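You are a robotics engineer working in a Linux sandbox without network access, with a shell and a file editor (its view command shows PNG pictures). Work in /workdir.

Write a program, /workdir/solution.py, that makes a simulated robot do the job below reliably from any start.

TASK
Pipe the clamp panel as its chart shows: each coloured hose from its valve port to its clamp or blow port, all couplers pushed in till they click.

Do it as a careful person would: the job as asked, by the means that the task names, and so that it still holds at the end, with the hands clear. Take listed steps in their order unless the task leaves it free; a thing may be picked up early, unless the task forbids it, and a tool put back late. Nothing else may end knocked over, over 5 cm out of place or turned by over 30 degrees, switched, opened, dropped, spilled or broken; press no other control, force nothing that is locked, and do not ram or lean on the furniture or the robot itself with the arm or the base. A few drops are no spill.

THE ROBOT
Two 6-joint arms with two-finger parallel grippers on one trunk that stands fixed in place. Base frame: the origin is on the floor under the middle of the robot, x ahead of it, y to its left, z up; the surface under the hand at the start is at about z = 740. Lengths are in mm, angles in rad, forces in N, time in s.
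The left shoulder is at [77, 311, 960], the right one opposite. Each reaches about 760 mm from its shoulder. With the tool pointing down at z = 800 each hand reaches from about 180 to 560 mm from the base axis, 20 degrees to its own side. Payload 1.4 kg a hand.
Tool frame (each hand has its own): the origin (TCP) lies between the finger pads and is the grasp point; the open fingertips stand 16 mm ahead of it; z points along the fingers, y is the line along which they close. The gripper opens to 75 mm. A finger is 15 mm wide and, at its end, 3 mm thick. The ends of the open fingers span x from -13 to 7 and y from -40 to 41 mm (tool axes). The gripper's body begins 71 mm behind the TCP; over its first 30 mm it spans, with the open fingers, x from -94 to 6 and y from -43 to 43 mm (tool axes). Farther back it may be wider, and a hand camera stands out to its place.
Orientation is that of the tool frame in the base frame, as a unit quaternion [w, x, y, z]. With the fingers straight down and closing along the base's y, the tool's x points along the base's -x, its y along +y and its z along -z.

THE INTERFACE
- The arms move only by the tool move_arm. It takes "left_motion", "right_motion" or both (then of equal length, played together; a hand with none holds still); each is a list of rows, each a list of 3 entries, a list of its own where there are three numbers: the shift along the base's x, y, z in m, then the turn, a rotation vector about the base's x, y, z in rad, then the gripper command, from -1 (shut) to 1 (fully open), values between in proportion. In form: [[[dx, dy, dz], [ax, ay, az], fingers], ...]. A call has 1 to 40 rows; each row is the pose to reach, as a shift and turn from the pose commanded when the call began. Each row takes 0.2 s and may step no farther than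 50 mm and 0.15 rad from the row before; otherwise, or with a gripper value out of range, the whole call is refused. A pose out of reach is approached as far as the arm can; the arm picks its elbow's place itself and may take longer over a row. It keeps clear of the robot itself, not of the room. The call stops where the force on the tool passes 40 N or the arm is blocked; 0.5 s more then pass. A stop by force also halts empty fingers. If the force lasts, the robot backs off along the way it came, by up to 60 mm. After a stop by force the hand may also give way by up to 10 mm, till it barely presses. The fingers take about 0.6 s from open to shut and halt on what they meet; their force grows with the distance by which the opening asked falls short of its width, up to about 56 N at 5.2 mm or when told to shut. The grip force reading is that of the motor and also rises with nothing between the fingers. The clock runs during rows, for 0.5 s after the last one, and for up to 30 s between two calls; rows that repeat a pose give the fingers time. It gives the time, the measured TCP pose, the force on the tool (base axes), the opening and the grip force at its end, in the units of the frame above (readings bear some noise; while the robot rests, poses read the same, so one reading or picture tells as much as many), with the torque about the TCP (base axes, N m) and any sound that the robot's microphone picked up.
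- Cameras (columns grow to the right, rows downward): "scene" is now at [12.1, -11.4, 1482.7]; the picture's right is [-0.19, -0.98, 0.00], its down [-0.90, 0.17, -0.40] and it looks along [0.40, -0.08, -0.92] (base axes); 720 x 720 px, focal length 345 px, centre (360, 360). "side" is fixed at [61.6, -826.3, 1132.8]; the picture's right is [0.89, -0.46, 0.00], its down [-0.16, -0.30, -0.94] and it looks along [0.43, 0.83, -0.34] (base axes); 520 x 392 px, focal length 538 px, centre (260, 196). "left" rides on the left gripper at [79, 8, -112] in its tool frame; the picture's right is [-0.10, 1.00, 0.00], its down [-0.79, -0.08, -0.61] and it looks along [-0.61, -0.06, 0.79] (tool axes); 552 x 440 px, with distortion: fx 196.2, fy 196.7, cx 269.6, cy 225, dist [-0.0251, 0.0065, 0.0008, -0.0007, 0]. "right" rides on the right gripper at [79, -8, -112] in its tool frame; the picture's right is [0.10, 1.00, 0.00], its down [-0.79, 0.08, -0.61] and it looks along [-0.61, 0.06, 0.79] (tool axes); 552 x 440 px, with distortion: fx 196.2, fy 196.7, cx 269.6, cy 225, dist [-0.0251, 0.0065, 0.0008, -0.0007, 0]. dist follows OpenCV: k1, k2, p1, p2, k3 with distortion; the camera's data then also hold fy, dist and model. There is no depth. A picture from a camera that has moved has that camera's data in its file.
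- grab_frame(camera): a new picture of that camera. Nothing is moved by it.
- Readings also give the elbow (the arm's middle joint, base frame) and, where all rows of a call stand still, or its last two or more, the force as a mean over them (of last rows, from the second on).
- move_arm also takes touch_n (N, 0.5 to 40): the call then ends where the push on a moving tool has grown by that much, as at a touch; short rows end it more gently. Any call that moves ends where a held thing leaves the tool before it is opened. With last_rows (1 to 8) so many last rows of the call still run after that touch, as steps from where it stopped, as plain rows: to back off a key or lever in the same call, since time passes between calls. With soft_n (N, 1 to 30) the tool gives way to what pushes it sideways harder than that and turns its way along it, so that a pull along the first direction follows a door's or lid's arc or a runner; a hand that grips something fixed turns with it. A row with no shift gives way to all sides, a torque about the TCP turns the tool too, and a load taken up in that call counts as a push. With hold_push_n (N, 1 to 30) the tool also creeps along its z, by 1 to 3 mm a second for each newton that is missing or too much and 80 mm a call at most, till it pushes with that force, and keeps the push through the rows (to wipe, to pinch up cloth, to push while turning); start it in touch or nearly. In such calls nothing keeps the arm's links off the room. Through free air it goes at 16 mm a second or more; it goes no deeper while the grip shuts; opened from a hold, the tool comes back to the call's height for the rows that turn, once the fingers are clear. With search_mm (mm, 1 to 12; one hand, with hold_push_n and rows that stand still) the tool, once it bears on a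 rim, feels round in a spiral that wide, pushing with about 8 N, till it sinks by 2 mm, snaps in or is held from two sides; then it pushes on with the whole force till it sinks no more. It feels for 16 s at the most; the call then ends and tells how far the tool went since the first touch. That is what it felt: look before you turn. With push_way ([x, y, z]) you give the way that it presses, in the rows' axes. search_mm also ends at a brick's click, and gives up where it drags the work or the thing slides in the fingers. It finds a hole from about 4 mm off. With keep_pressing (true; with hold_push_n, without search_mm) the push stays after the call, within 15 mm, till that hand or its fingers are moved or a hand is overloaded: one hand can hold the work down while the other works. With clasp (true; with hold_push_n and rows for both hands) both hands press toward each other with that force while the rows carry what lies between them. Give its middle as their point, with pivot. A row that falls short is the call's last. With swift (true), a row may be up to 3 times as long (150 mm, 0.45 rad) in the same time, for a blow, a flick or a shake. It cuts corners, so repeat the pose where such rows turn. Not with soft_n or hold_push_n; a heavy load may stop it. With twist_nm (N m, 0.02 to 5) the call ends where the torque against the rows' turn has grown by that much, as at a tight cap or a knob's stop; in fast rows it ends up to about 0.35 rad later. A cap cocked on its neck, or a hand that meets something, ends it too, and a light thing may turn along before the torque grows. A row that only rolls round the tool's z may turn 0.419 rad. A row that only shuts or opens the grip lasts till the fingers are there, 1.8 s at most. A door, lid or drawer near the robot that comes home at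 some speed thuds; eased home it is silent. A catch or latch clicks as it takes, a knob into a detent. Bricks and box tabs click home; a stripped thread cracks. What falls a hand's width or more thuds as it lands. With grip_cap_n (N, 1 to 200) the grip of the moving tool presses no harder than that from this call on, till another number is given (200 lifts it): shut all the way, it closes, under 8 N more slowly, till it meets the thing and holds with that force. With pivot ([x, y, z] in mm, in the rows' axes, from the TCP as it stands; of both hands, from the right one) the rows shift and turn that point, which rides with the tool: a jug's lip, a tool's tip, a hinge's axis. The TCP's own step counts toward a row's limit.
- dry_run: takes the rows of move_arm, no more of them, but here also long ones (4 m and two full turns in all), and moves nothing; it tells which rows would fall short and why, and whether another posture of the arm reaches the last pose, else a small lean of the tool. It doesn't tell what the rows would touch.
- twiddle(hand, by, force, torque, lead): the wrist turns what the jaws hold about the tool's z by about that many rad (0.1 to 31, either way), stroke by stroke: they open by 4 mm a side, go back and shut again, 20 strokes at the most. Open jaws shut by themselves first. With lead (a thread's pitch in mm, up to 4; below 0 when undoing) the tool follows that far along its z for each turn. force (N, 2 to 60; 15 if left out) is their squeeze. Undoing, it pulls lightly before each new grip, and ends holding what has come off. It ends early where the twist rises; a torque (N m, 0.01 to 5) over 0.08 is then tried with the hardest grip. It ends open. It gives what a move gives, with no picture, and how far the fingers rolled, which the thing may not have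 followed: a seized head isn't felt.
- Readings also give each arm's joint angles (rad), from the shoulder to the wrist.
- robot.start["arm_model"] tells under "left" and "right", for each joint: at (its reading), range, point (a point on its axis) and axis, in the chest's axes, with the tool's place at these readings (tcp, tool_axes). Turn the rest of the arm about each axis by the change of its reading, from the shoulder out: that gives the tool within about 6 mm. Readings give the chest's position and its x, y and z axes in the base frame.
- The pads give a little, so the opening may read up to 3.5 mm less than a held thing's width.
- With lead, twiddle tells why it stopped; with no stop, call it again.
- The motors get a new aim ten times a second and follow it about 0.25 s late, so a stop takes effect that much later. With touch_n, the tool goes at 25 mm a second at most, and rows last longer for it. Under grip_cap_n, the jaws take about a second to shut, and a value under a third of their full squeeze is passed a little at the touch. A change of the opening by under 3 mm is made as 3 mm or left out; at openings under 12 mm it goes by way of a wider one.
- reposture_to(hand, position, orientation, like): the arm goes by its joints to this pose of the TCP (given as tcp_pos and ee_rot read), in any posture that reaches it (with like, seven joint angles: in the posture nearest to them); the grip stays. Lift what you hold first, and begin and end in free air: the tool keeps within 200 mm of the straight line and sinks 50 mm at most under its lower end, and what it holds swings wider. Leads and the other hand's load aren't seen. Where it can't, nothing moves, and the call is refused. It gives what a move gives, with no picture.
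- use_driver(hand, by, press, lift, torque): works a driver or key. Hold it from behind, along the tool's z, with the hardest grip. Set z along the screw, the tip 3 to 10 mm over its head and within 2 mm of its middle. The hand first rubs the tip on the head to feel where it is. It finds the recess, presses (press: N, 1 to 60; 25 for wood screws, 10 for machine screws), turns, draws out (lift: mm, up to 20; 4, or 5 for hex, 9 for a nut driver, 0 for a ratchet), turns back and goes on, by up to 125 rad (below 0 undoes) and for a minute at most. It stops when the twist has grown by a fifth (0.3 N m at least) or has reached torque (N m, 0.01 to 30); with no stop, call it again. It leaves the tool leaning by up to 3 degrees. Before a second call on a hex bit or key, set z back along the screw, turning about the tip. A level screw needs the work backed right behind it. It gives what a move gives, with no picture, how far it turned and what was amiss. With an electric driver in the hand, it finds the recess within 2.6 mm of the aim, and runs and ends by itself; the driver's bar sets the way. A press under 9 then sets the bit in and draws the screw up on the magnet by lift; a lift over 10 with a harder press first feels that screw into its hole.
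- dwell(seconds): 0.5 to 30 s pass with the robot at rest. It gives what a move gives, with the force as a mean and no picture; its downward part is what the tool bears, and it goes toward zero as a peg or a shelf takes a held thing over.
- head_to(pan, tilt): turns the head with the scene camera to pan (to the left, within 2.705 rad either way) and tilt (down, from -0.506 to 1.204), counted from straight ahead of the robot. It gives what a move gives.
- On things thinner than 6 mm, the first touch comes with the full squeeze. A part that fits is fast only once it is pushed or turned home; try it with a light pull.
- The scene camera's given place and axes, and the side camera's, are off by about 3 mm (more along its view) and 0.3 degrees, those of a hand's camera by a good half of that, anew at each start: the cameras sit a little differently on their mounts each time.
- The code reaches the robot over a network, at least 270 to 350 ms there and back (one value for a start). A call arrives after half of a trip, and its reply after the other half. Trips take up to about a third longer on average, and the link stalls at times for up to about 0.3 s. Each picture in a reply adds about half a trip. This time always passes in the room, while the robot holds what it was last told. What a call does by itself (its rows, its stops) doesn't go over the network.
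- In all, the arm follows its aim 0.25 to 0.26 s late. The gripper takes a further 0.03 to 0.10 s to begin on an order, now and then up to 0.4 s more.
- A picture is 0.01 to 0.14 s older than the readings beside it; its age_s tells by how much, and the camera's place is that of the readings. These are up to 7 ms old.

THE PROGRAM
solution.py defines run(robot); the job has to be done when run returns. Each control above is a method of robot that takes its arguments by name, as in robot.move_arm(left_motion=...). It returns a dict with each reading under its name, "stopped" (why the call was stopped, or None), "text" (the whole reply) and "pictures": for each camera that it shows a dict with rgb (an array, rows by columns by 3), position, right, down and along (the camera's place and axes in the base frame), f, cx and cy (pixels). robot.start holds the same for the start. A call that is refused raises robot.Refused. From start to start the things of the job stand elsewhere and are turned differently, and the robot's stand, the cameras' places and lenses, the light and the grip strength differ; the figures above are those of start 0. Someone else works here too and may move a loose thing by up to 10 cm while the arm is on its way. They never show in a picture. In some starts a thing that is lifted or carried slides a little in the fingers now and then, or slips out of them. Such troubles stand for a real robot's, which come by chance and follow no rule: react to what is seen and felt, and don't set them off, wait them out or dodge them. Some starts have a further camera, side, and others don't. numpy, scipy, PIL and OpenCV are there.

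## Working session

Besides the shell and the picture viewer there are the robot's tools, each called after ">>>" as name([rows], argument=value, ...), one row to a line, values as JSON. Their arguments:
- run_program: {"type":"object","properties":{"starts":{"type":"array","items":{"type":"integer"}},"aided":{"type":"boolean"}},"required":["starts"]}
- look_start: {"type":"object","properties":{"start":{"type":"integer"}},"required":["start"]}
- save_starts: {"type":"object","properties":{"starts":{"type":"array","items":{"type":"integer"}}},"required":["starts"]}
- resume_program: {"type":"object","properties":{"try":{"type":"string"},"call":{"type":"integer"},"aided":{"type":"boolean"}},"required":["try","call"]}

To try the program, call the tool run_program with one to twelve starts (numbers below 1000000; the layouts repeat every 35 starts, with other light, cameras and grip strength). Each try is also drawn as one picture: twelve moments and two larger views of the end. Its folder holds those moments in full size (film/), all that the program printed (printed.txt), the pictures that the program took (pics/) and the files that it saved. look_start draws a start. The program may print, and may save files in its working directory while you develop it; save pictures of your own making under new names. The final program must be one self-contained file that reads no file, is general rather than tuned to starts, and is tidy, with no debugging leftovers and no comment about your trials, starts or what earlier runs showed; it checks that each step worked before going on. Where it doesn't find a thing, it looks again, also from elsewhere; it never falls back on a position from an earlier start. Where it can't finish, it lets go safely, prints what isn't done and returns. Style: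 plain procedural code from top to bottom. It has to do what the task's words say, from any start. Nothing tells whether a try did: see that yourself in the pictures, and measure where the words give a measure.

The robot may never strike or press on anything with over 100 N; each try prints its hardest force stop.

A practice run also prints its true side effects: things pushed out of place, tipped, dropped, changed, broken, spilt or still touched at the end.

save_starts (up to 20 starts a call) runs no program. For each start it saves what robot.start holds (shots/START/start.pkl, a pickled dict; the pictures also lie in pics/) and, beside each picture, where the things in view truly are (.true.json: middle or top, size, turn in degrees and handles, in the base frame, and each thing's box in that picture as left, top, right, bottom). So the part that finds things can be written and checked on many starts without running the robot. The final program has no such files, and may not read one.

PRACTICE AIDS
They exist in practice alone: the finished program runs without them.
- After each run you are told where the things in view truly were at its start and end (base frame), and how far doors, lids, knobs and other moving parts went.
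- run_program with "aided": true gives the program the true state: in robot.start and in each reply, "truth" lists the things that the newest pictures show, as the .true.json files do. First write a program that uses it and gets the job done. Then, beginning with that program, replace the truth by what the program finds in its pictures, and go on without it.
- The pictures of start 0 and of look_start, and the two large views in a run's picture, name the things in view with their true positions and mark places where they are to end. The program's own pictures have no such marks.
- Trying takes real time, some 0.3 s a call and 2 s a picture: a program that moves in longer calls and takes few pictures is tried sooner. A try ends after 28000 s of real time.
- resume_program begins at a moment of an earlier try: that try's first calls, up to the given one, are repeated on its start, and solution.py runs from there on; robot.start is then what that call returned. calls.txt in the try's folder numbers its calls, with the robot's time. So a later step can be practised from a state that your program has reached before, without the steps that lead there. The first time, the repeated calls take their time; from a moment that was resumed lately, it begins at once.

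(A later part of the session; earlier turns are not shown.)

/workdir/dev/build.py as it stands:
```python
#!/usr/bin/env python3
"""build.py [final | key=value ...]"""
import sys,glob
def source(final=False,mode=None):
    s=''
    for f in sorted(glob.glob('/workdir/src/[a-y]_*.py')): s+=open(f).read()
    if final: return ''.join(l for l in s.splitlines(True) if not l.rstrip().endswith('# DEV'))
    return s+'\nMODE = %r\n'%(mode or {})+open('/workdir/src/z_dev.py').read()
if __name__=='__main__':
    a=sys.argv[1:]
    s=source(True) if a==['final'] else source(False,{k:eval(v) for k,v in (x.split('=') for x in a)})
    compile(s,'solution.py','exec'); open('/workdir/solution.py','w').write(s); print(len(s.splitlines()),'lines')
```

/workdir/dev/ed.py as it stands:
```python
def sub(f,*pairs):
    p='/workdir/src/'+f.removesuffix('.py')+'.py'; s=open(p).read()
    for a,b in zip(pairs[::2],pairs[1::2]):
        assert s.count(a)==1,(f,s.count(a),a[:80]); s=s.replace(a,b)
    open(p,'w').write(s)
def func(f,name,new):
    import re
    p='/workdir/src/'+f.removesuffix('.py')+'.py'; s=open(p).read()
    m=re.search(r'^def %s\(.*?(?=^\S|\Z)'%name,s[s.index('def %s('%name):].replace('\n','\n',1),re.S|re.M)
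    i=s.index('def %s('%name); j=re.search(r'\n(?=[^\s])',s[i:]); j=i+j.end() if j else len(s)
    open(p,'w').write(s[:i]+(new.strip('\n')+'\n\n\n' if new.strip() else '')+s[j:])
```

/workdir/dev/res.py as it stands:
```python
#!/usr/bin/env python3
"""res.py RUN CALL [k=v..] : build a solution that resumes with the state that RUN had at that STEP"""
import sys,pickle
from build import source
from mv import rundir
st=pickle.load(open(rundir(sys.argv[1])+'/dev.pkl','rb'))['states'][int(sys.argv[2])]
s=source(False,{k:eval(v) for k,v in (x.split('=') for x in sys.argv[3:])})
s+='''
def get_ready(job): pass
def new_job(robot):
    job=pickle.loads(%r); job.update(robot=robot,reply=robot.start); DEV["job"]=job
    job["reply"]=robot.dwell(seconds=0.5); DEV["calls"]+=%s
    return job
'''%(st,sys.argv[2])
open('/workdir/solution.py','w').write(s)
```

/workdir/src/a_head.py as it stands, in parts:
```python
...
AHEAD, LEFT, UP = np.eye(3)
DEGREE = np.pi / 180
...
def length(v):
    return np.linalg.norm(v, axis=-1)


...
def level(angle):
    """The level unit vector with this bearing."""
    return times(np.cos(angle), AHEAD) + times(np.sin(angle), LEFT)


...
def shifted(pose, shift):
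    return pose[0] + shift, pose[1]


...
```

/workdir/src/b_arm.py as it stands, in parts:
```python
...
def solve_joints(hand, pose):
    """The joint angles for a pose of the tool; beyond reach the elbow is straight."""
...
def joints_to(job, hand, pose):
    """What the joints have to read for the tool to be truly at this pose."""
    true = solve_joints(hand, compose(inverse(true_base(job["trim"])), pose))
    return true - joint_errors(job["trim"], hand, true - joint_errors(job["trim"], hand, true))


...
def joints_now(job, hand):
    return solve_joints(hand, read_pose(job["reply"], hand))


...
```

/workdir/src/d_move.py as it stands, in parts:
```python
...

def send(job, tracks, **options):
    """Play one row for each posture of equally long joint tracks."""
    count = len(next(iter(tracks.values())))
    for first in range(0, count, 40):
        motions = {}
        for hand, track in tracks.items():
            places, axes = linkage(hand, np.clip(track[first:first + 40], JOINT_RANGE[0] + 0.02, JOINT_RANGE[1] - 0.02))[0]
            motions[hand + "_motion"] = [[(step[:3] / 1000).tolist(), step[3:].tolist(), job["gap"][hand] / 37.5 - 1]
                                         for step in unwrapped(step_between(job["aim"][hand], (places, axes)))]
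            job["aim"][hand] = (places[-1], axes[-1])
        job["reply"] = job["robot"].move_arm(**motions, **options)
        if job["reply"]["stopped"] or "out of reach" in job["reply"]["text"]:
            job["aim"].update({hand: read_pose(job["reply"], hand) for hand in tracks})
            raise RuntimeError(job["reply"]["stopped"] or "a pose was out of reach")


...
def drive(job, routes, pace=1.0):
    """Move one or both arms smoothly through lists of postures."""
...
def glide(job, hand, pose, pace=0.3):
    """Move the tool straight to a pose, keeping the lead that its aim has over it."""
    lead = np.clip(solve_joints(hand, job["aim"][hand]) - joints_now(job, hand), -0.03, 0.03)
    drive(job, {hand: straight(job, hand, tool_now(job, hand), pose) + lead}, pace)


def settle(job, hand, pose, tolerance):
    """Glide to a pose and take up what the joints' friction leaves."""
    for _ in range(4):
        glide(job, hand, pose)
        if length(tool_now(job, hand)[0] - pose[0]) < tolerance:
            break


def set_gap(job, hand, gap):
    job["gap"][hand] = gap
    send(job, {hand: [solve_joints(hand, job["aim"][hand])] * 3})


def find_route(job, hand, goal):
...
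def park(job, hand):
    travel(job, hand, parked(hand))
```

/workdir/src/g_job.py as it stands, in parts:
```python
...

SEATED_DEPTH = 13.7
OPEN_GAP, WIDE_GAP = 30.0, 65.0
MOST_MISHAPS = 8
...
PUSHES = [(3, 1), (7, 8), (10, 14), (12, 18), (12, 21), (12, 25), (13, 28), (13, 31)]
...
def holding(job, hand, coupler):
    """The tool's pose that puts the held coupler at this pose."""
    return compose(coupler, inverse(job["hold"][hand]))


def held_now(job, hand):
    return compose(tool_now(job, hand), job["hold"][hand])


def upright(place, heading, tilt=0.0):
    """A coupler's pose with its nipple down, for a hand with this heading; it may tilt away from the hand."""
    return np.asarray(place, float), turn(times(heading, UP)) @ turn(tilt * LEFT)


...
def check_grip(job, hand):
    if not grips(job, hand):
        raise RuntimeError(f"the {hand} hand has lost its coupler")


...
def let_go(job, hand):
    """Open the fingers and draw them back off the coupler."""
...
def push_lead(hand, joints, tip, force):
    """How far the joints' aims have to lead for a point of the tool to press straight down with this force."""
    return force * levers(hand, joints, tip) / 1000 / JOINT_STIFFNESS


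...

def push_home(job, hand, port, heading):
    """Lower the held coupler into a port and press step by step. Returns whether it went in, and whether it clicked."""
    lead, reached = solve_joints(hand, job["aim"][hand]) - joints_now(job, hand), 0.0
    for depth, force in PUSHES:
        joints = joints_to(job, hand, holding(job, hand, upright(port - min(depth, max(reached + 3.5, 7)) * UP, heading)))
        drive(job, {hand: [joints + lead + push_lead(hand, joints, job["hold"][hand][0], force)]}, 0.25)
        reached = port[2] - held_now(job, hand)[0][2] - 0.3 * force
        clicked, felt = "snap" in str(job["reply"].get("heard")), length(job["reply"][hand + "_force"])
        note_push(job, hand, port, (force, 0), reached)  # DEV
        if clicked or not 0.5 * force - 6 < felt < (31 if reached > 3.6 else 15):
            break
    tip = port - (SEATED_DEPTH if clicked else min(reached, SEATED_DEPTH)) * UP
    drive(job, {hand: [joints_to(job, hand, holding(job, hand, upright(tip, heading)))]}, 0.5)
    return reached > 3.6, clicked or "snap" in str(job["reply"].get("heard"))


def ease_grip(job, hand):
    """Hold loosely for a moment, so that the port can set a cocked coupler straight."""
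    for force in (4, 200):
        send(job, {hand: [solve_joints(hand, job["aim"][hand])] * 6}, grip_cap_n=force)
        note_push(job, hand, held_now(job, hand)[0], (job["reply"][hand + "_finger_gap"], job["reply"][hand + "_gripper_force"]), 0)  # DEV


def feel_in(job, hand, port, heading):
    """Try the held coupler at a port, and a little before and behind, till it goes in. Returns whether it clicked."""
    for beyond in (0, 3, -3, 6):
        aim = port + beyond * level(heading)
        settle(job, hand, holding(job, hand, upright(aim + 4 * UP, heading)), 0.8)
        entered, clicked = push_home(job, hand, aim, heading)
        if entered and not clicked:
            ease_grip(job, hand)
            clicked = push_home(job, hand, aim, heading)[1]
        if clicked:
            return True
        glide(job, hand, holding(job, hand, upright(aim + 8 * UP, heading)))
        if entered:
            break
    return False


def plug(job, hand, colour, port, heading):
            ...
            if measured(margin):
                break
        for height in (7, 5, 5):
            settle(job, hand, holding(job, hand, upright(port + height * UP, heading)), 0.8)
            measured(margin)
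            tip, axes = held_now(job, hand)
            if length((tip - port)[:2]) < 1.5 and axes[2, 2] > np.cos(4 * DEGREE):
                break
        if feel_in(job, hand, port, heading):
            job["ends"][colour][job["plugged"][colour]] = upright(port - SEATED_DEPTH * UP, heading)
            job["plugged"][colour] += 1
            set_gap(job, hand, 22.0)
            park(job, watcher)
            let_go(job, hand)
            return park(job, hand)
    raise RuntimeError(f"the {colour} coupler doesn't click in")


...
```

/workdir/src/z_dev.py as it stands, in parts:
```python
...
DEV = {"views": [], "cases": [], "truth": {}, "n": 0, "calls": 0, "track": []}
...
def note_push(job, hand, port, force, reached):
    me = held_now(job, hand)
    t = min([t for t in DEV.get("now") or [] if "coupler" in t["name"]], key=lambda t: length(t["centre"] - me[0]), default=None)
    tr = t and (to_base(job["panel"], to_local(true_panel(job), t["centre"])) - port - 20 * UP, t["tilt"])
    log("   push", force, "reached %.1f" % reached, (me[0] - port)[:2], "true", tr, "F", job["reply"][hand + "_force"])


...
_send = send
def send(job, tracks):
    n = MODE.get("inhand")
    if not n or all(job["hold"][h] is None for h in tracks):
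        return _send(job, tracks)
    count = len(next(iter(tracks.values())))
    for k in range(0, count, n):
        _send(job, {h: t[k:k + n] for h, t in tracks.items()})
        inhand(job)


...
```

>>> resume_program(try="050_start31", call=487, aided=true)

```text
start 31: the program ran to its end; ended at 1185 s after 19 calls; force stops 0; side effects: air hose black b is still touched; air hose black is still touched; picture: runs/054_start31/film.png
truly, at the start (base frame, mm): red air hose middle [318.0, -257.0, 745.0]; red coupler middle [452.0, -298.0, 748.0], turned -108.0 degrees; red coupler middle [186.0, -209.0, 748.0], turned -108.0 degrees; blue air hose middle [388.0, 261.0, 745.0]; blue coupler middle [525.0, 290.0, 748.0], turned -77.0 degrees; blue coupler middle [252.0, 225.0, 748.0], turned -77.0 degrees; yellow air hose middle [375.0, -193.0, 745.0]; yellow coupler middle [513.0, -214.0, 748.0], turned -100.0 degrees; yellow coupler middle [237.0, -165.0, 748.0], turned -100.0 degrees; green air hose middle [377.0, 362.0, 745.0]; green coupler middle [516.0, 343.0, 748.0], turned -96.0 degrees; green coupler middle [237.0, 372.0, 748.0], turned -96.0 degrees; black air hose middle [342.0, 278.0, 748.0]; black coupler middle [477.0, 241.0, 748.0], turned -105.0 degrees; black coupler middle [205.0, 304.0, 748.0], turned -102.0 degrees; black knurled nut middle [240.0, -405.0, 748.0], turned -90.0 degrees
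truly, at the end (base frame, mm): red air hose middle [318.0, -257.0, 745.0]; red coupler middle [452.0, -298.0, 748.0], turned -108.0 degrees; red coupler middle [186.0, -209.0, 748.0], turned -108.0 degrees; blue air hose middle [293.0, 84.0, 859.0]; blue coupler middle [370.0, 85.0, 795.0], turned -143.0 degrees; blue coupler middle [230.0, 98.0, 794.0], turned 115.0 degrees; yellow air hose middle [297.0, 42.0, 862.0]; yellow coupler middle [230.0, 40.0, 794.0], turned 0.0 degrees; yellow coupler middle [370.0, 40.0, 794.0], turned 24.0 degrees; green air hose middle [295.0, -2.0, 858.0]; green coupler middle [370.0, -5.0, 794.0], turned -47.0 degrees; green coupler middle [230.0, -18.0, 795.0], turned -14.0 degrees; black air hose middle [299.0, -53.0, 864.0]; black coupler middle [370.0, -50.0, 794.0], turned 51.0 degrees; black coupler middle [229.0, -70.0, 801.0], turned -156.0 degrees; black knurled nut middle [240.0, -405.0, 748.0], turned -90.0 degrees
(hand, job["aim"][hand])] * 6}, grip_cap_n=force)
    ~~~~^^^^^^^^^^^^^^^^^^^^^^^^^^^^^^^^^^^^^^^^^^^^^^^^^^^^^^^^^^^^^^^^^^^^^^^^^^^
TypeError: send() got an unexpected keyword argument 'grip_cap_n'

plugged {'red': 0, 'blue': 2, 'yellow': 2, 'green': 2, 'black': 1} clock 1184.4
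```

```bash
cd /workdir/dev; ./lr 054 490 700 130
```

```text
c491 plug right black
c494 case held [1 2] [34 14] 1 1 moved [4.3 -0.7 3.5][0 1] ERR [-4. -0.8 -0.5][9 1]
c497 case held [3 4] [30 13] 1 1 moved [0.9 0.8 0.1][0 0] ERR [-4.2 0.3 -0.2][10 0]
c499 push 1 0 reached 0.7 [-0.4 2.2] true [0 1 -2] 9 F [0.4 0.2 2.8]
c500 push 8 0 reached 3.6 [-1.6 2.3] true [-1 2 -5] 9 F [-1.0 0.1 14.0]
c501 push 14 0 reached 4.4 [-1.7 -0.3] true [-1 2 -7] 9 F [-0.9 4.8 10.2]
c502 push 18 0 reached 5.4 [-3.8 -1.2] true [-1 2 -7] 9 F [-0.8 -0.4 21.0]
c503 push 21 0 reached 5.8 [-5.6 -2.4] true [-1 2 -7] 9 F [-0.8 -0.1 21.8]
c504 push 25 0 reached 6.3 [-6.2 -4. ] true [-1 2 -7] 8 F [0.4 1.7 28.1]
c505 push 28 0 reached 6.0 [-7.4 -3.8] true [-1 2 -7] 8 F [0.5 -1.1 35.2]
c506 Traceback most recent call last:
```

```bash
cd /workdir/dev; cat > /tmp/e.py <<'E'
from ed import *
sub('z_dev','def send(job, tracks):','def send(job, tracks, **o):','return _send(job, tracks)','return _send(job, tracks, **o)','for h, t in tracks.items()})','for h, t in tracks.items()}, **o)')
E
PYTHONPATH=. python3 /tmp/e.py && python3 res.py 050.31 487 'until=("red",0)' strict=1 && echo ok
```

```text
ok
```

>>> resume_program(try="050_start31", call=487, aided=true)

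```text
start 31: the program ran to its end; ended at 1266 s after 60 calls; force stops 0; side effects: none; picture: runs/055_start31/film.png
truly, at the start (base frame, mm): red air hose middle [318.0, -257.0, 745.0]; red coupler middle [452.0, -298.0, 748.0], turned -108.0 degrees; red coupler middle [186.0, -209.0, 748.0], turned -108.0 degrees; blue air hose middle [388.0, 261.0, 745.0]; blue coupler middle [525.0, 290.0, 748.0], turned -77.0 degrees; blue coupler middle [252.0, 225.0, 748.0], turned -77.0 degrees; yellow air hose middle [375.0, -193.0, 745.0]; yellow coupler middle [513.0, -214.0, 748.0], turned -100.0 degrees; yellow coupler middle [237.0, -165.0, 748.0], turned -100.0 degrees; green air hose middle [377.0, 362.0, 745.0]; green coupler middle [516.0, 343.0, 748.0], turned -96.0 degrees; green coupler middle [237.0, 372.0, 748.0], turned -96.0 degrees; black air hose middle [342.0, 278.0, 748.0]; black coupler middle [477.0, 241.0, 748.0], turned -105.0 degrees; black coupler middle [205.0, 304.0, 748.0], turned -102.0 degrees; black knurled nut middle [240.0, -405.0, 748.0], turned -90.0 degrees
truly, at the end (base frame, mm): red air hose middle [318.0, -257.0, 745.0]; red coupler middle [452.0, -298.0, 748.0], turned -108.0 degrees; red coupler middle [186.0, -209.0, 748.0], turned -108.0 degrees; blue air hose middle [293.0, 84.0, 859.0]; blue coupler middle [370.0, 85.0, 795.0], turned -143.0 degrees; blue coupler middle [230.0, 98.0, 794.0], turned 115.0 degrees; yellow air hose middle [297.0, 42.0, 862.0]; yellow coupler middle [230.0, 40.0, 794.0], turned 0.0 degrees; yellow coupler middle [370.0, 40.0, 794.0], turned 24.0 degrees; green air hose middle [295.0, -2.0, 858.0]; green coupler middle [370.0, -5.0, 794.0], turned -47.0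 degrees; green coupler middle [230.0, -18.0, 795.0], turned -14.0 degrees; black air hose middle [304.0, -66.0, 862.0]; black coupler middle [370.0, -50.0, 794.0], turned 49.0 degrees; black coupler middle [230.0, -72.0, 795.0], turned -163.0 degrees; geared spindle middle [310.0, -485.0, 780.0], turned -90.0 degrees
direction)
    ~~~~~~~~~^^^^^^^^^^^^^^^^^^^^^^^^^^^^^^^^^
  File "solution.py", line 1828, in pipe_hose
    peek(job); raise KeyError("until")
               ^^^^^^^^^^^^^^^^^^^^^^^
KeyError: 'until'

plugged {'red': 0, 'blue': 2, 'yellow': 2, 'green': 2, 'black': 2} clock 1265.5
```

```bash
cd /workdir/dev; ./lr 055 499 700 130
```

```text
c500 push 1 0 reached 1.1 [-1.3 2.6] true [0 1 -2] 9 F [-0.7 -0.7 2.4]
c501 push 8 0 reached 3.7 [-1.8 2.5] true [-1 3 -5] 9 F [0.8 -0.9 11.9]
c502 push 14 0 reached 4.6 [-2.5 0.2] true [-1 2 -7] 9 F [-0.9 -0.3 16.7]
c503 push 18 0 reached 5.2 [-5.1 -1.3] true [-1 2 -7] 9 F [-0.4 0.2 21.2]
c504 push 21 0 reached 6.0 [-5.6 -3.1] true [-1 2 -7] 9 F [-0.4 1.0 22.8]
c505 push 25 0 reached 6.1 [-6.6 -3.8] true [-1 2 -7] 9 F [0.9 1.3 30.5]
c506 push 28 0 reached 5.9 [-7.1 -4.1] true [-1 2 -7] 9 F [-2.9 -1.9 36.1]
c508 push 15.2 5.6 reached 0.0 [0. 0] true [-0.1 0.5 -1.5] 5 F [-1.1 2.2 -3.3]
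c509 push 14.4 59.1 reached 0.0 [0. 0] true [-0.2 0.7 -1.6] 5 F [-2.1 2.3 -3.8]
c510 push 1 0 reached 3.3 [0.1 1.4] true [0 2 -5] 5 F [2.5 3.4 -3.8]
c511 push 8 0 reached 6.0 [-0.5 -0.5] true [0 1 -8] 5 F [-1.1 1.1 7.7]
c512 push 14 0 reached 7.0 [-2.2 -1.7] true [0 1 -9] 5 F [-0.8 -0.3 19.6]
c513 push 18 0 reached 9.0 [-5.1 -3. ] true [0 1 -9] 5 F [-0.3 -0.8 21.6]
c514 push 21 0 reached 9.3 [-6.7 -4.6] true [0 1 -10] 5 F [0.9 -1.8 29.3]
c515 push 25 0 reached 8.6 [-6.7 -5.1] true [0 1 -10] 5 F [-0.2 -0.5 31.6]
c520 case held [5 6] [33 4] 1 0 moved [-4.2 0.1 0.7][0 0] ERR [3.7 0.5 -1.5][3 -1]
c523 case held [7 8] [33 0] 1 0 moved [-4.2 0.2 0.7][0 -1] ERR [3.3 0.4 -1.4][4 0]
c526 case held [9 10] [33 0] 1 0 moved [-4.2 0.1 0.6][0 -1] ERR [3.4 0.5 -1.3][4 0]
c530 case held [11 12] [32 3] 1 0 moved [-4.2 0.2 0.8][0 0] ERR [2.8 -0.9 -1.6][4 1]
c535 push 1 0 reached 2.2 [-0.6 1.1] true [0 1 -3] 4 F [-0.2 0.5 1.1]
c536 push 8 0 reached 5.5 [-0.2 -0.8] true [0 1 -8] 4 F [-1.4 1.6 5.5]
c537 push 14 0 reached 7.1 [-1.9 -2. ] true [0 1 -10] 3 F [-1.0 0.5 14.7]
c538 push 18 0 reached 7.2 [-3.7 -3. ] true [0 1 -10] 3 F [-0.3 -0.1 20.1]
c539 push 21 0 reached 8.4 [-5.3 -4.6] true [0 1 -10] 3 F [0.9 -0.1 20.3]
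c540 push 25 0 reached 9.7 [-6. -6.1] true [0 1 -11] 3 F [0.7 2.2 21.2]
c541 push 28 0 reached 10.4 [-6.2 -6.7] true [0 1 -12] 3 F [-0.2 1.9 32.7]
c542 ! snap None
c547 STEP red 0 [171 -345 8] [-9 3 0] [-133 -242 8] [9 -3 0]
c547 Traceback most recent call last:
```

```bash
cd /workdir/dev; cat > /tmp/e.py <<'E'
from ed import *
func('g_job','ease_grip','''
def straighten(job, hand, heading):
    """Rock the hand with a loose grip, so that the port sets a cocked coupler straight in the fingers."""
    tip = held_now(job, hand)[0]
    set_gap(job, hand, 0.0, 4)
    try:
        drive(job, {hand: [joints_to(job, hand, holding(job, hand, upright(tip, heading, tilt))) for tilt in (0.1, -0.1, 0.0)]}, 0.2)
    finally:
        set_gap(job, hand, 0.0)
    note_push(job, hand, held_now(job, hand)[0], (job["reply"][hand + "_finger_gap"], job["reply"][hand + "_gripper_force"]), 0)  # DEV
''')
func('g_job','feel_in','''
def feel_in(job, hand, port, heading):
    """Try the held coupler at a port, and a little before and behind. Returns whether it went in, and whether it clicked."""
    for beyond in (0, 3, -3, 6):
        aim = port + beyond * level(heading)
        settle(job, hand, holding(job, hand, upright(aim + 4 * UP, heading)), 0.8)
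        entered, clicked = push_home(job, hand, aim, heading)
        for _ in range(2):
            if entered and not clicked:
                straighten(job, hand, heading)
                entered, clicked = push_home(job, hand, aim, heading)
        if not clicked:
            glide(job, hand, holding(job, hand, upright(aim + 8 * UP, heading)))
        if entered or clicked:
            break
    return entered, clicked
''')
sub('g_job','''        if feel_in(job, hand, port, heading):
            job["ends"][colour][job["plugged"][colour]] = upright(port - SEATED_DEPTH * UP, heading)
            job["plugged"][colour] += 1
            set_gap(job, hand, 22.0)
            park(job, watcher)
            let_go(job, hand)
            return park(job, hand)
    raise RuntimeError(f"the {colour} coupler doesn't click in")
''','''        entered, clicked = feel_in(job, hand, port, heading)
        if entered or clicked:
            break
    if not clicked:
        raise RuntimeError(f"the {colour} coupler doesn't click in")
    job["ends"][colour][job["plugged"][colour]] = upright(port - SEATED_DEPTH * UP, heading)
    job["plugged"][colour] += 1
    set_gap(job, hand, 22.0)
    park(job, watcher)
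    let_go(job, hand)
    park(job, hand)
''')
func('d_move','set_gap','''
def set_gap(job, hand, gap, force=200):
    job["gap"][hand] = gap
    send(job, {hand: [solve_joints(hand, job["aim"][hand])] * 3}, grip_cap_n=force)
''')
E
PYTHONPATH=. python3 /tmp/e.py && python3 res.py 050.31 487 'until=("red",0)' strict=1 && echo ok
```

```text
ok
```

>>> resume_program(try="050_start31", call=487, aided=true)

```text
start 31: the program ran to its end; ended at 1193 s after 25 calls; force stops 1, the hardest at 44 N; side effects: air hose black b is still touched; air hose black is still touched; picture: runs/056_start31/film.png
truly, at the start (base frame, mm): red air hose middle [318.0, -257.0, 745.0]; red coupler middle [452.0, -298.0, 748.0], turned -108.0 degrees; red coupler middle [186.0, -209.0, 748.0], turned -108.0 degrees; blue air hose middle [388.0, 261.0, 745.0]; blue coupler middle [525.0, 290.0, 748.0], turned -77.0 degrees; blue coupler middle [252.0, 225.0, 748.0], turned -77.0 degrees; yellow air hose middle [375.0, -193.0, 745.0]; yellow coupler middle [513.0, -214.0, 748.0], turned -100.0 degrees; yellow coupler middle [237.0, -165.0, 748.0], turned -100.0 degrees; green air hose middle [377.0, 362.0, 745.0]; green coupler middle [516.0, 343.0, 748.0], turned -96.0 degrees; green coupler middle [237.0, 372.0, 748.0], turned -96.0 degrees; black air hose middle [342.0, 278.0, 748.0]; black coupler middle [477.0, 241.0, 748.0], turned -105.0 degrees; black coupler middle [205.0, 304.0, 748.0], turned -102.0 degrees; black knurled nut middle [240.0, -405.0, 748.0], turned -90.0 degrees
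truly, at the end (base frame, mm): red air hose middle [318.0, -257.0, 745.0]; red coupler middle [452.0, -298.0, 748.0], turned -108.0 degrees; red coupler middle [186.0, -209.0, 748.0], turned -108.0 degrees; blue air hose middle [293.0, 84.0, 859.0]; blue coupler middle [370.0, 85.0, 795.0], turned -143.0 degrees; blue coupler middle [230.0, 98.0, 794.0], turned 115.0 degrees; yellow air hose middle [297.0, 42.0, 862.0]; yellow coupler middle [230.0, 40.0, 794.0], turned 0.0 degrees; yellow coupler middle [370.0, 40.0, 794.0], turned 24.0 degrees; green air hose middle [295.0, -2.0, 858.0]; green coupler middle [370.0, -5.0, 794.0], turned -47.0 degrees; green coupler middle [230.0, -18.0, 795.0], turned -14.0 degrees; black air hose middle [300.0, -54.0, 864.0]; black coupler middle [370.0, -50.0, 794.0], turned 50.0 degrees; black coupler middle [229.0, -70.0, 801.0], turned -156.0 degrees; black knurled nut middle [240.0, -405.0, 748.0], turned -90.0 degrees
et("strict"): a = a + ("strict",); log("", *a); raise KeyError("strict")
                                                                                   ^^^^^^^^^^^^^^^^^^^^^^^^
KeyError: 'strict'

plugged {'red': 0, 'blue': 2, 'yellow': 2, 'green': 2, 'black': 1} clock 1193.3
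```

```bash
cd /workdir/dev; ./lr 056 499 700 130
```

```text
c502 push 1 0 reached -0.1 [-2. -0.4] true [-0 -2 0] 9 F [2.4 -7.1 15.1]
c507 push 1 0 reached 2.1 [-0.4 0.8] true [0.8 -0.9 -3. ] 10 F [2.3 0.7 1.7]
c508 push 8 0 reached 4.3 [-1. -0.3] true [-0.2 -0.9 -6. ] 9 F [2.7 -1.4 9.3]
c509 push 14 0 reached 4.7 [-2.5 -1.9] true [-0.2 -0.9 -7. ] 9 F [2.5 -3.9 19.9]
c510 push 18 0 reached 5.4 [-5.1 -4.2] true [-0.2 -0.9 -7. ] 9 F [1.6 -2.8 22.8]
c511 push 21 0 reached 7.0 [-6.5 -5.4] true [-0.2 -0.9 -7. ] 9 F [0.3 -2.5 27.7]
c512 ! None row 5 right hand: the force on the tool passed its limit at 44 N 
c512 TROUBLE row 5 right hand: the force on the tool passed its limit at 44 N 
c512 Traceback most recent call last:
```

```bash
cd /workdir/dev; cat > /tmp/e.py <<'E'
from ed import *
func('g_job','push_home','''
def push_home(job, hand, port, heading):
    """Lower the held coupler into a port and press step by step. Returns whether it went in, and whether it clicked."""
    lead, reached = solve_joints(hand, job["aim"][hand]) - joints_now(job, hand), 0.0
    for depth, force in PUSHES:
        joints = joints_to(job, hand, holding(job, hand, upright(port - min(depth, max(reached + 3.5, 7)) * UP, heading)))
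        with suppress(RuntimeError):
            drive(job, {hand: [joints + lead + push_lead(hand, joints, job["hold"][hand][0], force)]}, 0.25)
        clicked, felt = heard_click(job), length(job["reply"][hand + "_force"])
        reached = port[2] - held_now(job, hand)[0][2] - ARM_FLEX * min(force, felt + 2)
        note_push(job, hand, port, (force, 0), reached)  # DEV
        if clicked or job["reply"]["stopped"] or not 0.5 * force - 6 < felt < np.interp(reached, (ENTERED_DEPTH, 10), (15, 31)):
            break
    tip = port - (SEATED_DEPTH if clicked else min(reached, SEATED_DEPTH)) * UP
    with suppress(RuntimeError):
        drive(job, {hand: [joints_to(job, hand, holding(job, hand, upright(tip, heading)))]}, 0.5)
    if clicked or heard_click(job):
        return True, True
    check_grip(job, hand)
    return reached > ENTERED_DEPTH, False
''')
sub('g_job','def push_home(','''def heard_click(job):
    return "snap" in str(job["reply"].get("heard"))


def push_home(''','SEATED_DEPTH = 13.7\n','''ENTERED_DEPTH, SEATED_DEPTH = 3.6, 13.7
# How far an arm bends beyond what its readings show, in mm for each newton.
ARM_FLEX = 0.3
''','''        if entered or clicked:
            break
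    return''','''        if entered:
            break
    return''','''        if entered or clicked:
            break
    if not''','''        if entered:
            break
    if not''')
E
PYTHONPATH=. python3 /tmp/e.py && python3 res.py 050.31 487 'until=("red",0)' strict=1 && echo ok
```

```text
ok
```

>>> resume_program(try="050_start31", call=487, aided=true)

```text
start 31: the program ran to its end; ended at 1221 s after 37 calls; force stops 0; side effects: air hose black b is still touched; air hose black is still touched; picture: runs/057_start31/film.png
truly, at the start (base frame, mm): red air hose middle [318.0, -257.0, 745.0]; red coupler middle [452.0, -298.0, 748.0], turned -108.0 degrees; red coupler middle [186.0, -209.0, 748.0], turned -108.0 degrees; blue air hose middle [388.0, 261.0, 745.0]; blue coupler middle [525.0, 290.0, 748.0], turned -77.0 degrees; blue coupler middle [252.0, 225.0, 748.0], turned -77.0 degrees; yellow air hose middle [375.0, -193.0, 745.0]; yellow coupler middle [513.0, -214.0, 748.0], turned -100.0 degrees; yellow coupler middle [237.0, -165.0, 748.0], turned -100.0 degrees; green air hose middle [377.0, 362.0, 745.0]; green coupler middle [516.0, 343.0, 748.0], turned -96.0 degrees; green coupler middle [237.0, 372.0, 748.0], turned -96.0 degrees; black air hose middle [342.0, 278.0, 748.0]; black coupler middle [477.0, 241.0, 748.0], turned -105.0 degrees; black coupler middle [205.0, 304.0, 748.0], turned -102.0 degrees; black knurled nut middle [240.0, -405.0, 748.0], turned -90.0 degrees
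truly, at the end (base frame, mm): red air hose middle [318.0, -257.0, 745.0]; red coupler middle [452.0, -298.0, 748.0], turned -108.0 degrees; red coupler middle [186.0, -209.0, 748.0], turned -108.0 degrees; blue air hose middle [293.0, 84.0, 859.0]; blue coupler middle [370.0, 85.0, 795.0], turned -143.0 degrees; blue coupler middle [230.0, 98.0, 794.0], turned 115.0 degrees; yellow air hose middle [297.0, 42.0, 862.0]; yellow coupler middle [230.0, 40.0, 794.0], turned 0.0 degrees; yellow coupler middle [370.0, 40.0, 794.0], turned 24.0 degrees; green air hose middle [295.0, -2.0, 858.0]; green coupler middle [370.0, -5.0, 794.0], turned -47.0 degrees; green coupler middle [230.0, -18.0, 795.0], turned -14.0 degrees; black air hose middle [301.0, -53.0, 871.0]; black coupler middle [370.0, -50.0, 794.0], turned 50.0 degrees; black coupler middle [230.0, -72.0, 816.0], turned -162.0 degrees; black knurled nut middle [240.0, -405.0, 748.0], turned -90.0 degrees
et("strict"): a = a + ("strict",); log("", *a); raise KeyError("strict")
                                                                                   ^^^^^^^^^^^^^^^^^^^^^^^^
KeyError: 'strict'

plugged {'red': 0, 'blue': 2, 'yellow': 2, 'green': 2, 'black': 1} clock 1220.5
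```

```bash
cd /workdir/dev; ./lr 057 490 700 130
```

```text
c491 plug right black
c494 case held [1 2] [34 14] 1 1 moved [4.3 -0.7 3.5][0 1] ERR [-4. -0.8 -0.5][9 1]
c497 case held [3 4] [30 13] 1 1 moved [1. 0.8 0.3][0 0] ERR [-4.1 -0.3 -0.6][10 0]
c502 push 1 0 reached -0.4 [-1.4 -0.1] true [1 -2 0] 9 F [0.6 -7.7 18.2]
c508 push 1 0 reached 1.6 [-0.6 0.8] true [0.8 -0.9 -3. ] 10 F [1.3 -0.2 2.2]
c509 push 8 0 reached 4.1 [-1.3 -0.1] true [-0.2 -0.9 -6. ] 9 F [0.9 -1.7 13.2]
c510 push 14 0 reached 5.1 [-2.9 -1.9] true [-0.2 -0.9 -7. ] 9 F [-1.1 -2.8 21.4]
c514 push 14.8 58.6 reached 0.0 [0. 0] true [0.1 -1.8 -0.7] 7 F [1.8 0.3 -2.5]
c515 push 1 0 reached 4.9 [0.7 -0. ] true [-0.2 -0.9 -6. ] 8 F [1.5 3.9 -7.2]
c516 push 8 0 reached 5.9 [-1. -1] true [0.8 -0.9 -8. ] 7 F [-0.7 -3.0 10.6]
c517 push 14 0 reached 7.3 [-4. -3] true [0.8 -0.9 -8. ] 7 F [1.5 -5.6 23.6]
c521 push 14.4 59.2 reached 0.0 [0. 0] true [1.  -2.6 -0.5] 8 F [2.6 -1.4 0.1]
c522 push 1 0 reached 6.3 [1.2 0.4] true [-0.2 -0.9 -7. ] 8 F [0.7 8.6 -21.2]
c524 TROUBLE the black coupler doesn't click in strict
c524 Traceback most recent call last:
```

```bash
cd /workdir/dev; cat > /tmp/e.py <<'E'
from ed import *
func('g_job','straighten','''
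def straighten(job, hand):
    """Ease the grip for a moment, so that a cocked coupler can stand up straight in its port."""
    set_gap(job, hand, 19.0)
    note_push(job, hand, held_now(job, hand)[0], (job["reply"][hand + "_finger_gap"], job["reply"][hand + "_gripper_force"]), 0)  # DEV
    set_gap(job, hand, 0.0)
    note_push(job, hand, held_now(job, hand)[0], (job["reply"][hand + "_finger_gap"], job["reply"][hand + "_gripper_force"]), 0)  # DEV
    check_grip(job, hand)
''')
sub('g_job','straighten(job, hand, heading)','straighten(job, hand)')
func('d_move','set_gap','''
def set_gap(job, hand, gap):
    job["gap"][hand] = gap
    send(job, {hand: [solve_joints(hand, job["aim"][hand])] * 3})
''')
sub('d_move','def send(job, tracks, **options):','def send(job, tracks):','move_arm(**motions, **options)','move_arm(**motions)')
E
PYTHONPATH=. python3 /tmp/e.py && python3 res.py 050.31 487 'until=("red",0)' strict=1 && echo ok
```

```text
ok
```

>>> resume_program(try="050_start31", call=487, aided=true)

```text
start 31: the program ran to its end; ended at 1219 s after 37 calls; force stops 0; side effects: air hose black b is still touched; air hose black is still touched; picture: runs/058_start31/film.png
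truly, at the start (base frame, mm): red air hose middle [318.0, -257.0, 745.0]; red coupler middle [452.0, -298.0, 748.0], turned -108.0 degrees; red coupler middle [186.0, -209.0, 748.0], turned -108.0 degrees; blue air hose middle [388.0, 261.0, 745.0]; blue coupler middle [525.0, 290.0, 748.0], turned -77.0 degrees; blue coupler middle [252.0, 225.0, 748.0], turned -77.0 degrees; yellow air hose middle [375.0, -193.0, 745.0]; yellow coupler middle [513.0, -214.0, 748.0], turned -100.0 degrees; yellow coupler middle [237.0, -165.0, 748.0], turned -100.0 degrees; green air hose middle [377.0, 362.0, 745.0]; green coupler middle [516.0, 343.0, 748.0], turned -96.0 degrees; green coupler middle [237.0, 372.0, 748.0], turned -96.0 degrees; black air hose middle [342.0, 278.0, 748.0]; black coupler middle [477.0, 241.0, 748.0], turned -105.0 degrees; black coupler middle [205.0, 304.0, 748.0], turned -102.0 degrees; black knurled nut middle [240.0, -405.0, 748.0], turned -90.0 degrees
truly, at the end (base frame, mm): red air hose middle [318.0, -257.0, 745.0]; red coupler middle [452.0, -298.0, 748.0], turned -108.0 degrees; red coupler middle [186.0, -209.0, 748.0], turned -108.0 degrees; blue air hose middle [293.0, 84.0, 859.0]; blue coupler middle [370.0, 85.0, 795.0], turned -143.0 degrees; blue coupler middle [230.0, 98.0, 794.0], turned 115.0 degrees; yellow air hose middle [297.0, 42.0, 862.0]; yellow coupler middle [230.0, 40.0, 794.0], turned 0.0 degrees; yellow coupler middle [370.0, 40.0, 794.0], turned 24.0 degrees; green air hose middle [295.0, -2.0, 858.0]; green coupler middle [370.0, -5.0, 794.0], turned -47.0 degrees; green coupler middle [230.0, -18.0, 795.0], turned -14.0 degrees; black air hose middle [301.0, -54.0, 872.0]; black coupler middle [370.0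, -50.0, 794.0], turned 50.0 degrees; black coupler middle [229.0, -72.0, 817.0], turned -160.0 degrees; black knurled nut middle [240.0, -405.0, 748.0], turned -90.0 degrees
et("strict"): a = a + ("strict",); log("", *a); raise KeyError("strict")
                                                                                   ^^^^^^^^^^^^^^^^^^^^^^^^
KeyError: 'strict'

plugged {'red': 0, 'blue': 2, 'yellow': 2, 'green': 2, 'black': 1} clock 1218.4
```

```bash
cd /workdir/dev; ./lr 058 498 700 130
```

```text
c501 push 1 0 reached 0.2 [-1. 1.4] true [1 -0 -1] 9 F [1.2 -0.6 4.5]
c502 push 8 0 reached 3.7 [-1.8 2.3] true [-1 2 -5] 9 F [-0.4 -0.6 11.0]
c503 push 14 0 reached 4.8 [-1.6 -0.3] true [-1 2 -7] 9 F [-0.3 2.2 10.7]
c504 push 18 0 reached 4.5 [-3.6 -0.9] true [-1 2 -7] 8 F [-0.4 0.7 20.0]
c506 push 18.7 0.1 reached 0.0 [0. 0] true [-0.3 0.6 -0.5] 8 F [-0.6 -1.2 -0.6]
c507 push 14.8 59.2 reached 0.0 [0. 0] true [-0.7 1.  -0.6] 9 F [-1.0 -0.1 0.5]
c508 push 1 0 reached 1.4 [0.4 0.2] true [0 1 -3] 8 F [-0.3 0.8 -4.2]
c509 push 8 0 reached 3.1 [-0.5 -1. ] true [-1 2 -5] 8 F [0.6 1.9 5.5]
c510 push 14 0 reached 4.6 [-1.1 -3. ] true [-1 2 -7] 8 F [-2.5 4.5 11.1]
c511 push 18 0 reached 4.4 [-2.3 -3.6] true [-1 2 -8] 8 F [0.5 3.1 16.6]
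c512 push 21 0 reached 4.9 [-3.6 -5.1] true [-1 2 -8] 8 F [0.0 5.1 17.2]
c513 push 25 0 reached 5.9 [-5.1 -6. ] true [-1 2 -8] 8 F [0.5 2.2 20.6]
c514 push 28 0 reached 6.5 [-5.7 -7.1] true [-1 2 -8] 7 F [0.8 2.9 23.4]
c516 push 18.7 0.4 reached 0.0 [0. 0] true [0.5 0.7 -1. ] 7 F [-0.1 -0.7 -0.8]
c517 push 14.8 59.0 reached 0.0 [0. 0] true [0.2 0.5 -1. ] 7 F [0.2 -0.9 1.2]
c518 push 1 0 reached 2.1 [0.8 0.2] true [0 1 -3] 7 F [-1.5 3.2 -4.1]
c519 push 8 0 reached 4.7 [-0.5 -0.9] true [0 2 -6] 7 F [-0.6 1.0 8.2]
c520 push 14 0 reached 5.5 [-2.2 -2. ] true [0 2 -8] 6 F [-0.2 0.4 14.7]
c521 push 18 0 reached 5.5 [-3. -3.9] true [0 2 -8] 6 F [-0.5 0.1 18.4]
c522 push 21 0 reached 5.4 [-4.5 -4.7] true [0 2 -8] 6 F [0.3 1.3 20.0]
c524 TROUBLE the black coupler doesn't click in strict
c524 Traceback most recent call last:
```

```bash
cd /workdir/dev; cat > /tmp/e.py <<'E'
from ed import *
func('g_job','straighten','')
func('g_job','push_home','''
def push_home(job, hand, mouth):
    """Lower the held coupler from its pose at a port's mouth and press step by step.

    Returns whether it went in, and whether it clicked.
    """
    def posture(depth):
        return joints_to(job, hand, holding(job, hand, shifted(mouth, -depth * UP)))

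    lead, reached = solve_joints(hand, job["aim"][hand]) - joints_now(job, hand), 0.0
    for depth, force in PUSHES:
        joints = posture(min(depth, max(reached + 3.5, 7)))
        with suppress(RuntimeError):
            drive(job, {hand: [joints + lead + push_lead(hand, joints, job["hold"][hand][0], force)]}, 0.25)
        clicked, felt = heard_click(job), length(job["reply"][hand + "_force"])
        reached = mouth[0][2] - held_now(job, hand)[0][2] - ARM_FLEX * min(force, felt + 2)
        note_push(job, hand, mouth[0], (force, 0), reached)  # DEV
        if clicked or job["reply"]["stopped"] or not 0.5 * force - 6 < felt < np.interp(reached, (ENTERED_DEPTH, 10), (15, 31)):
            break
    with suppress(RuntimeError):
        drive(job, {hand: [posture(SEATED_DEPTH if clicked else min(reached, SEATED_DEPTH))]}, 0.5)
    if clicked or heard_click(job):
        return True, True
    check_grip(job, hand)
    return reached > ENTERED_DEPTH, False
''')
func('g_job','feel_in','''
def feel_in(job, hand, port, heading):
    """Try the held coupler at a port, then a little beyond and short of it; where it jams, try it at other tilts.

    Returns whether it went in, and whether it clicked.
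    """
    jammed = False
    for beyond in (0, 3, -3, 6):
        for tilt in (0, -8, -3, -14, 5):
            mouth = upright(port + beyond * level(heading), heading, tilt * DEGREE)
            settle(job, hand, holding(job, hand, shifted(mouth, 4 * UP)), 0.8)
            entered, clicked = push_home(job, hand, mouth)
            if clicked:
                return True, True
            jammed |= entered
            if not jammed:
                break
        glide(job, hand, holding(job, hand, shifted(mouth, 8 * UP)))
        if jammed:
            break
    return jammed, False
''')
E
PYTHONPATH=. python3 /tmp/e.py && python3 res.py 050.31 487 'until=("red",0)' strict=1 && echo ok
```

```text
ok
```

>>> resume_program(try="050_start31", call=487, aided=true)

```text
start 31: the program ran to its end; ended at 1213 s after 31 calls; force stops 0; side effects: none; picture: runs/059_start31/film.png
truly, at the start (base frame, mm): red air hose middle [318.0, -257.0, 745.0]; red coupler middle [452.0, -298.0, 748.0], turned -108.0 degrees; red coupler middle [186.0, -209.0, 748.0], turned -108.0 degrees; blue air hose middle [388.0, 261.0, 745.0]; blue coupler middle [525.0, 290.0, 748.0], turned -77.0 degrees; blue coupler middle [252.0, 225.0, 748.0], turned -77.0 degrees; yellow air hose middle [375.0, -193.0, 745.0]; yellow coupler middle [513.0, -214.0, 748.0], turned -100.0 degrees; yellow coupler middle [237.0, -165.0, 748.0], turned -100.0 degrees; green air hose middle [377.0, 362.0, 745.0]; green coupler middle [516.0, 343.0, 748.0], turned -96.0 degrees; green coupler middle [237.0, 372.0, 748.0], turned -96.0 degrees; black air hose middle [342.0, 278.0, 748.0]; black coupler middle [477.0, 241.0, 748.0], turned -105.0 degrees; black coupler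 middle [205.0, 304.0, 748.0], turned -102.0 degrees; black knurled nut middle [240.0, -405.0, 748.0], turned -90.0 degrees
truly, at the end (base frame, mm): red air hose middle [318.0, -257.0, 745.0]; red coupler middle [452.0, -298.0, 748.0], turned -108.0 degrees; red coupler middle [186.0, -209.0, 748.0], turned -108.0 degrees; blue air hose middle [293.0, 84.0, 859.0]; blue coupler middle [370.0, 85.0, 795.0], turned -143.0 degrees; blue coupler middle [230.0, 98.0, 794.0], turned 115.0 degrees; yellow air hose middle [297.0, 42.0, 862.0]; yellow coupler middle [230.0, 40.0, 794.0], turned 0.0 degrees; yellow coupler middle [370.0, 40.0, 794.0], turned 24.0 degrees; green air hose middle [295.0, -2.0, 858.0]; green coupler middle [370.0, -5.0, 794.0], turned -47.0 degrees; green coupler middle [230.0, -18.0, 795.0], turned -14.0 degrees; black air hose middle [305.0, -66.0, 862.0]; black coupler middle [370.0, -50.0, 794.0], turned 50.0 degrees; black coupler middle [230.0, -72.0, 795.0], turned -156.0 degrees; geared spindle middle [310.0, -485.0, 780.0], turned -90.0 degrees
direction)
    ~~~~~~~~~^^^^^^^^^^^^^^^^^^^^^^^^^^^^^^^^^
  File "solution.py", line 1845, in pipe_hose
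    peek(job); raise KeyError("until")
               ^^^^^^^^^^^^^^^^^^^^^^^
KeyError: 'until'

plugged {'red': 0, 'blue': 2, 'yellow': 2, 'green': 2, 'black': 2} clock 1212.9
```

```bash
cd /workdir/dev; ./lr 059 498 700 130
```

```text
c500 push 1 0 reached 1.1 [-1.3 2.6] true [0 1 -2] 9 F [-0.7 -0.7 2.4]
c501 push 8 0 reached 3.7 [-1.8 2.5] true [-1 3 -5] 9 F [0.8 -0.9 11.9]
c502 push 14 0 reached 4.6 [-2.5 0.2] true [-1 2 -7] 9 F [-0.9 -0.3 16.7]
c503 push 18 0 reached 5.1 [-5. -1.5] true [-1 2 -7] 9 F [-0.2 0.5 20.7]
c509 push 1 0 reached -0.1 [-1. 1.9] true [1 -2 -1] 1 F [1.0 0.5 4.0]
c510 push 8 0 reached 5.8 [-0.9 1.4] true [0 0 -8] 0 F [1.4 2.9 6.2]
c511 push 14 0 reached 6.9 [-1.8 0.3] true [0 0 -10] 1 F [-1.5 4.3 12.4]
c512 ! snap None
c512 push 18 0 reached 9.7 [-1.8 -0.4] true [0 0 -13] 1 F [-1.3 6.1 12.5]
c518 STEP red 0 [171 -345 8] [-9 3 0] [-133 -242 8] [9 -3 0]
c518 Traceback most recent call last:
```

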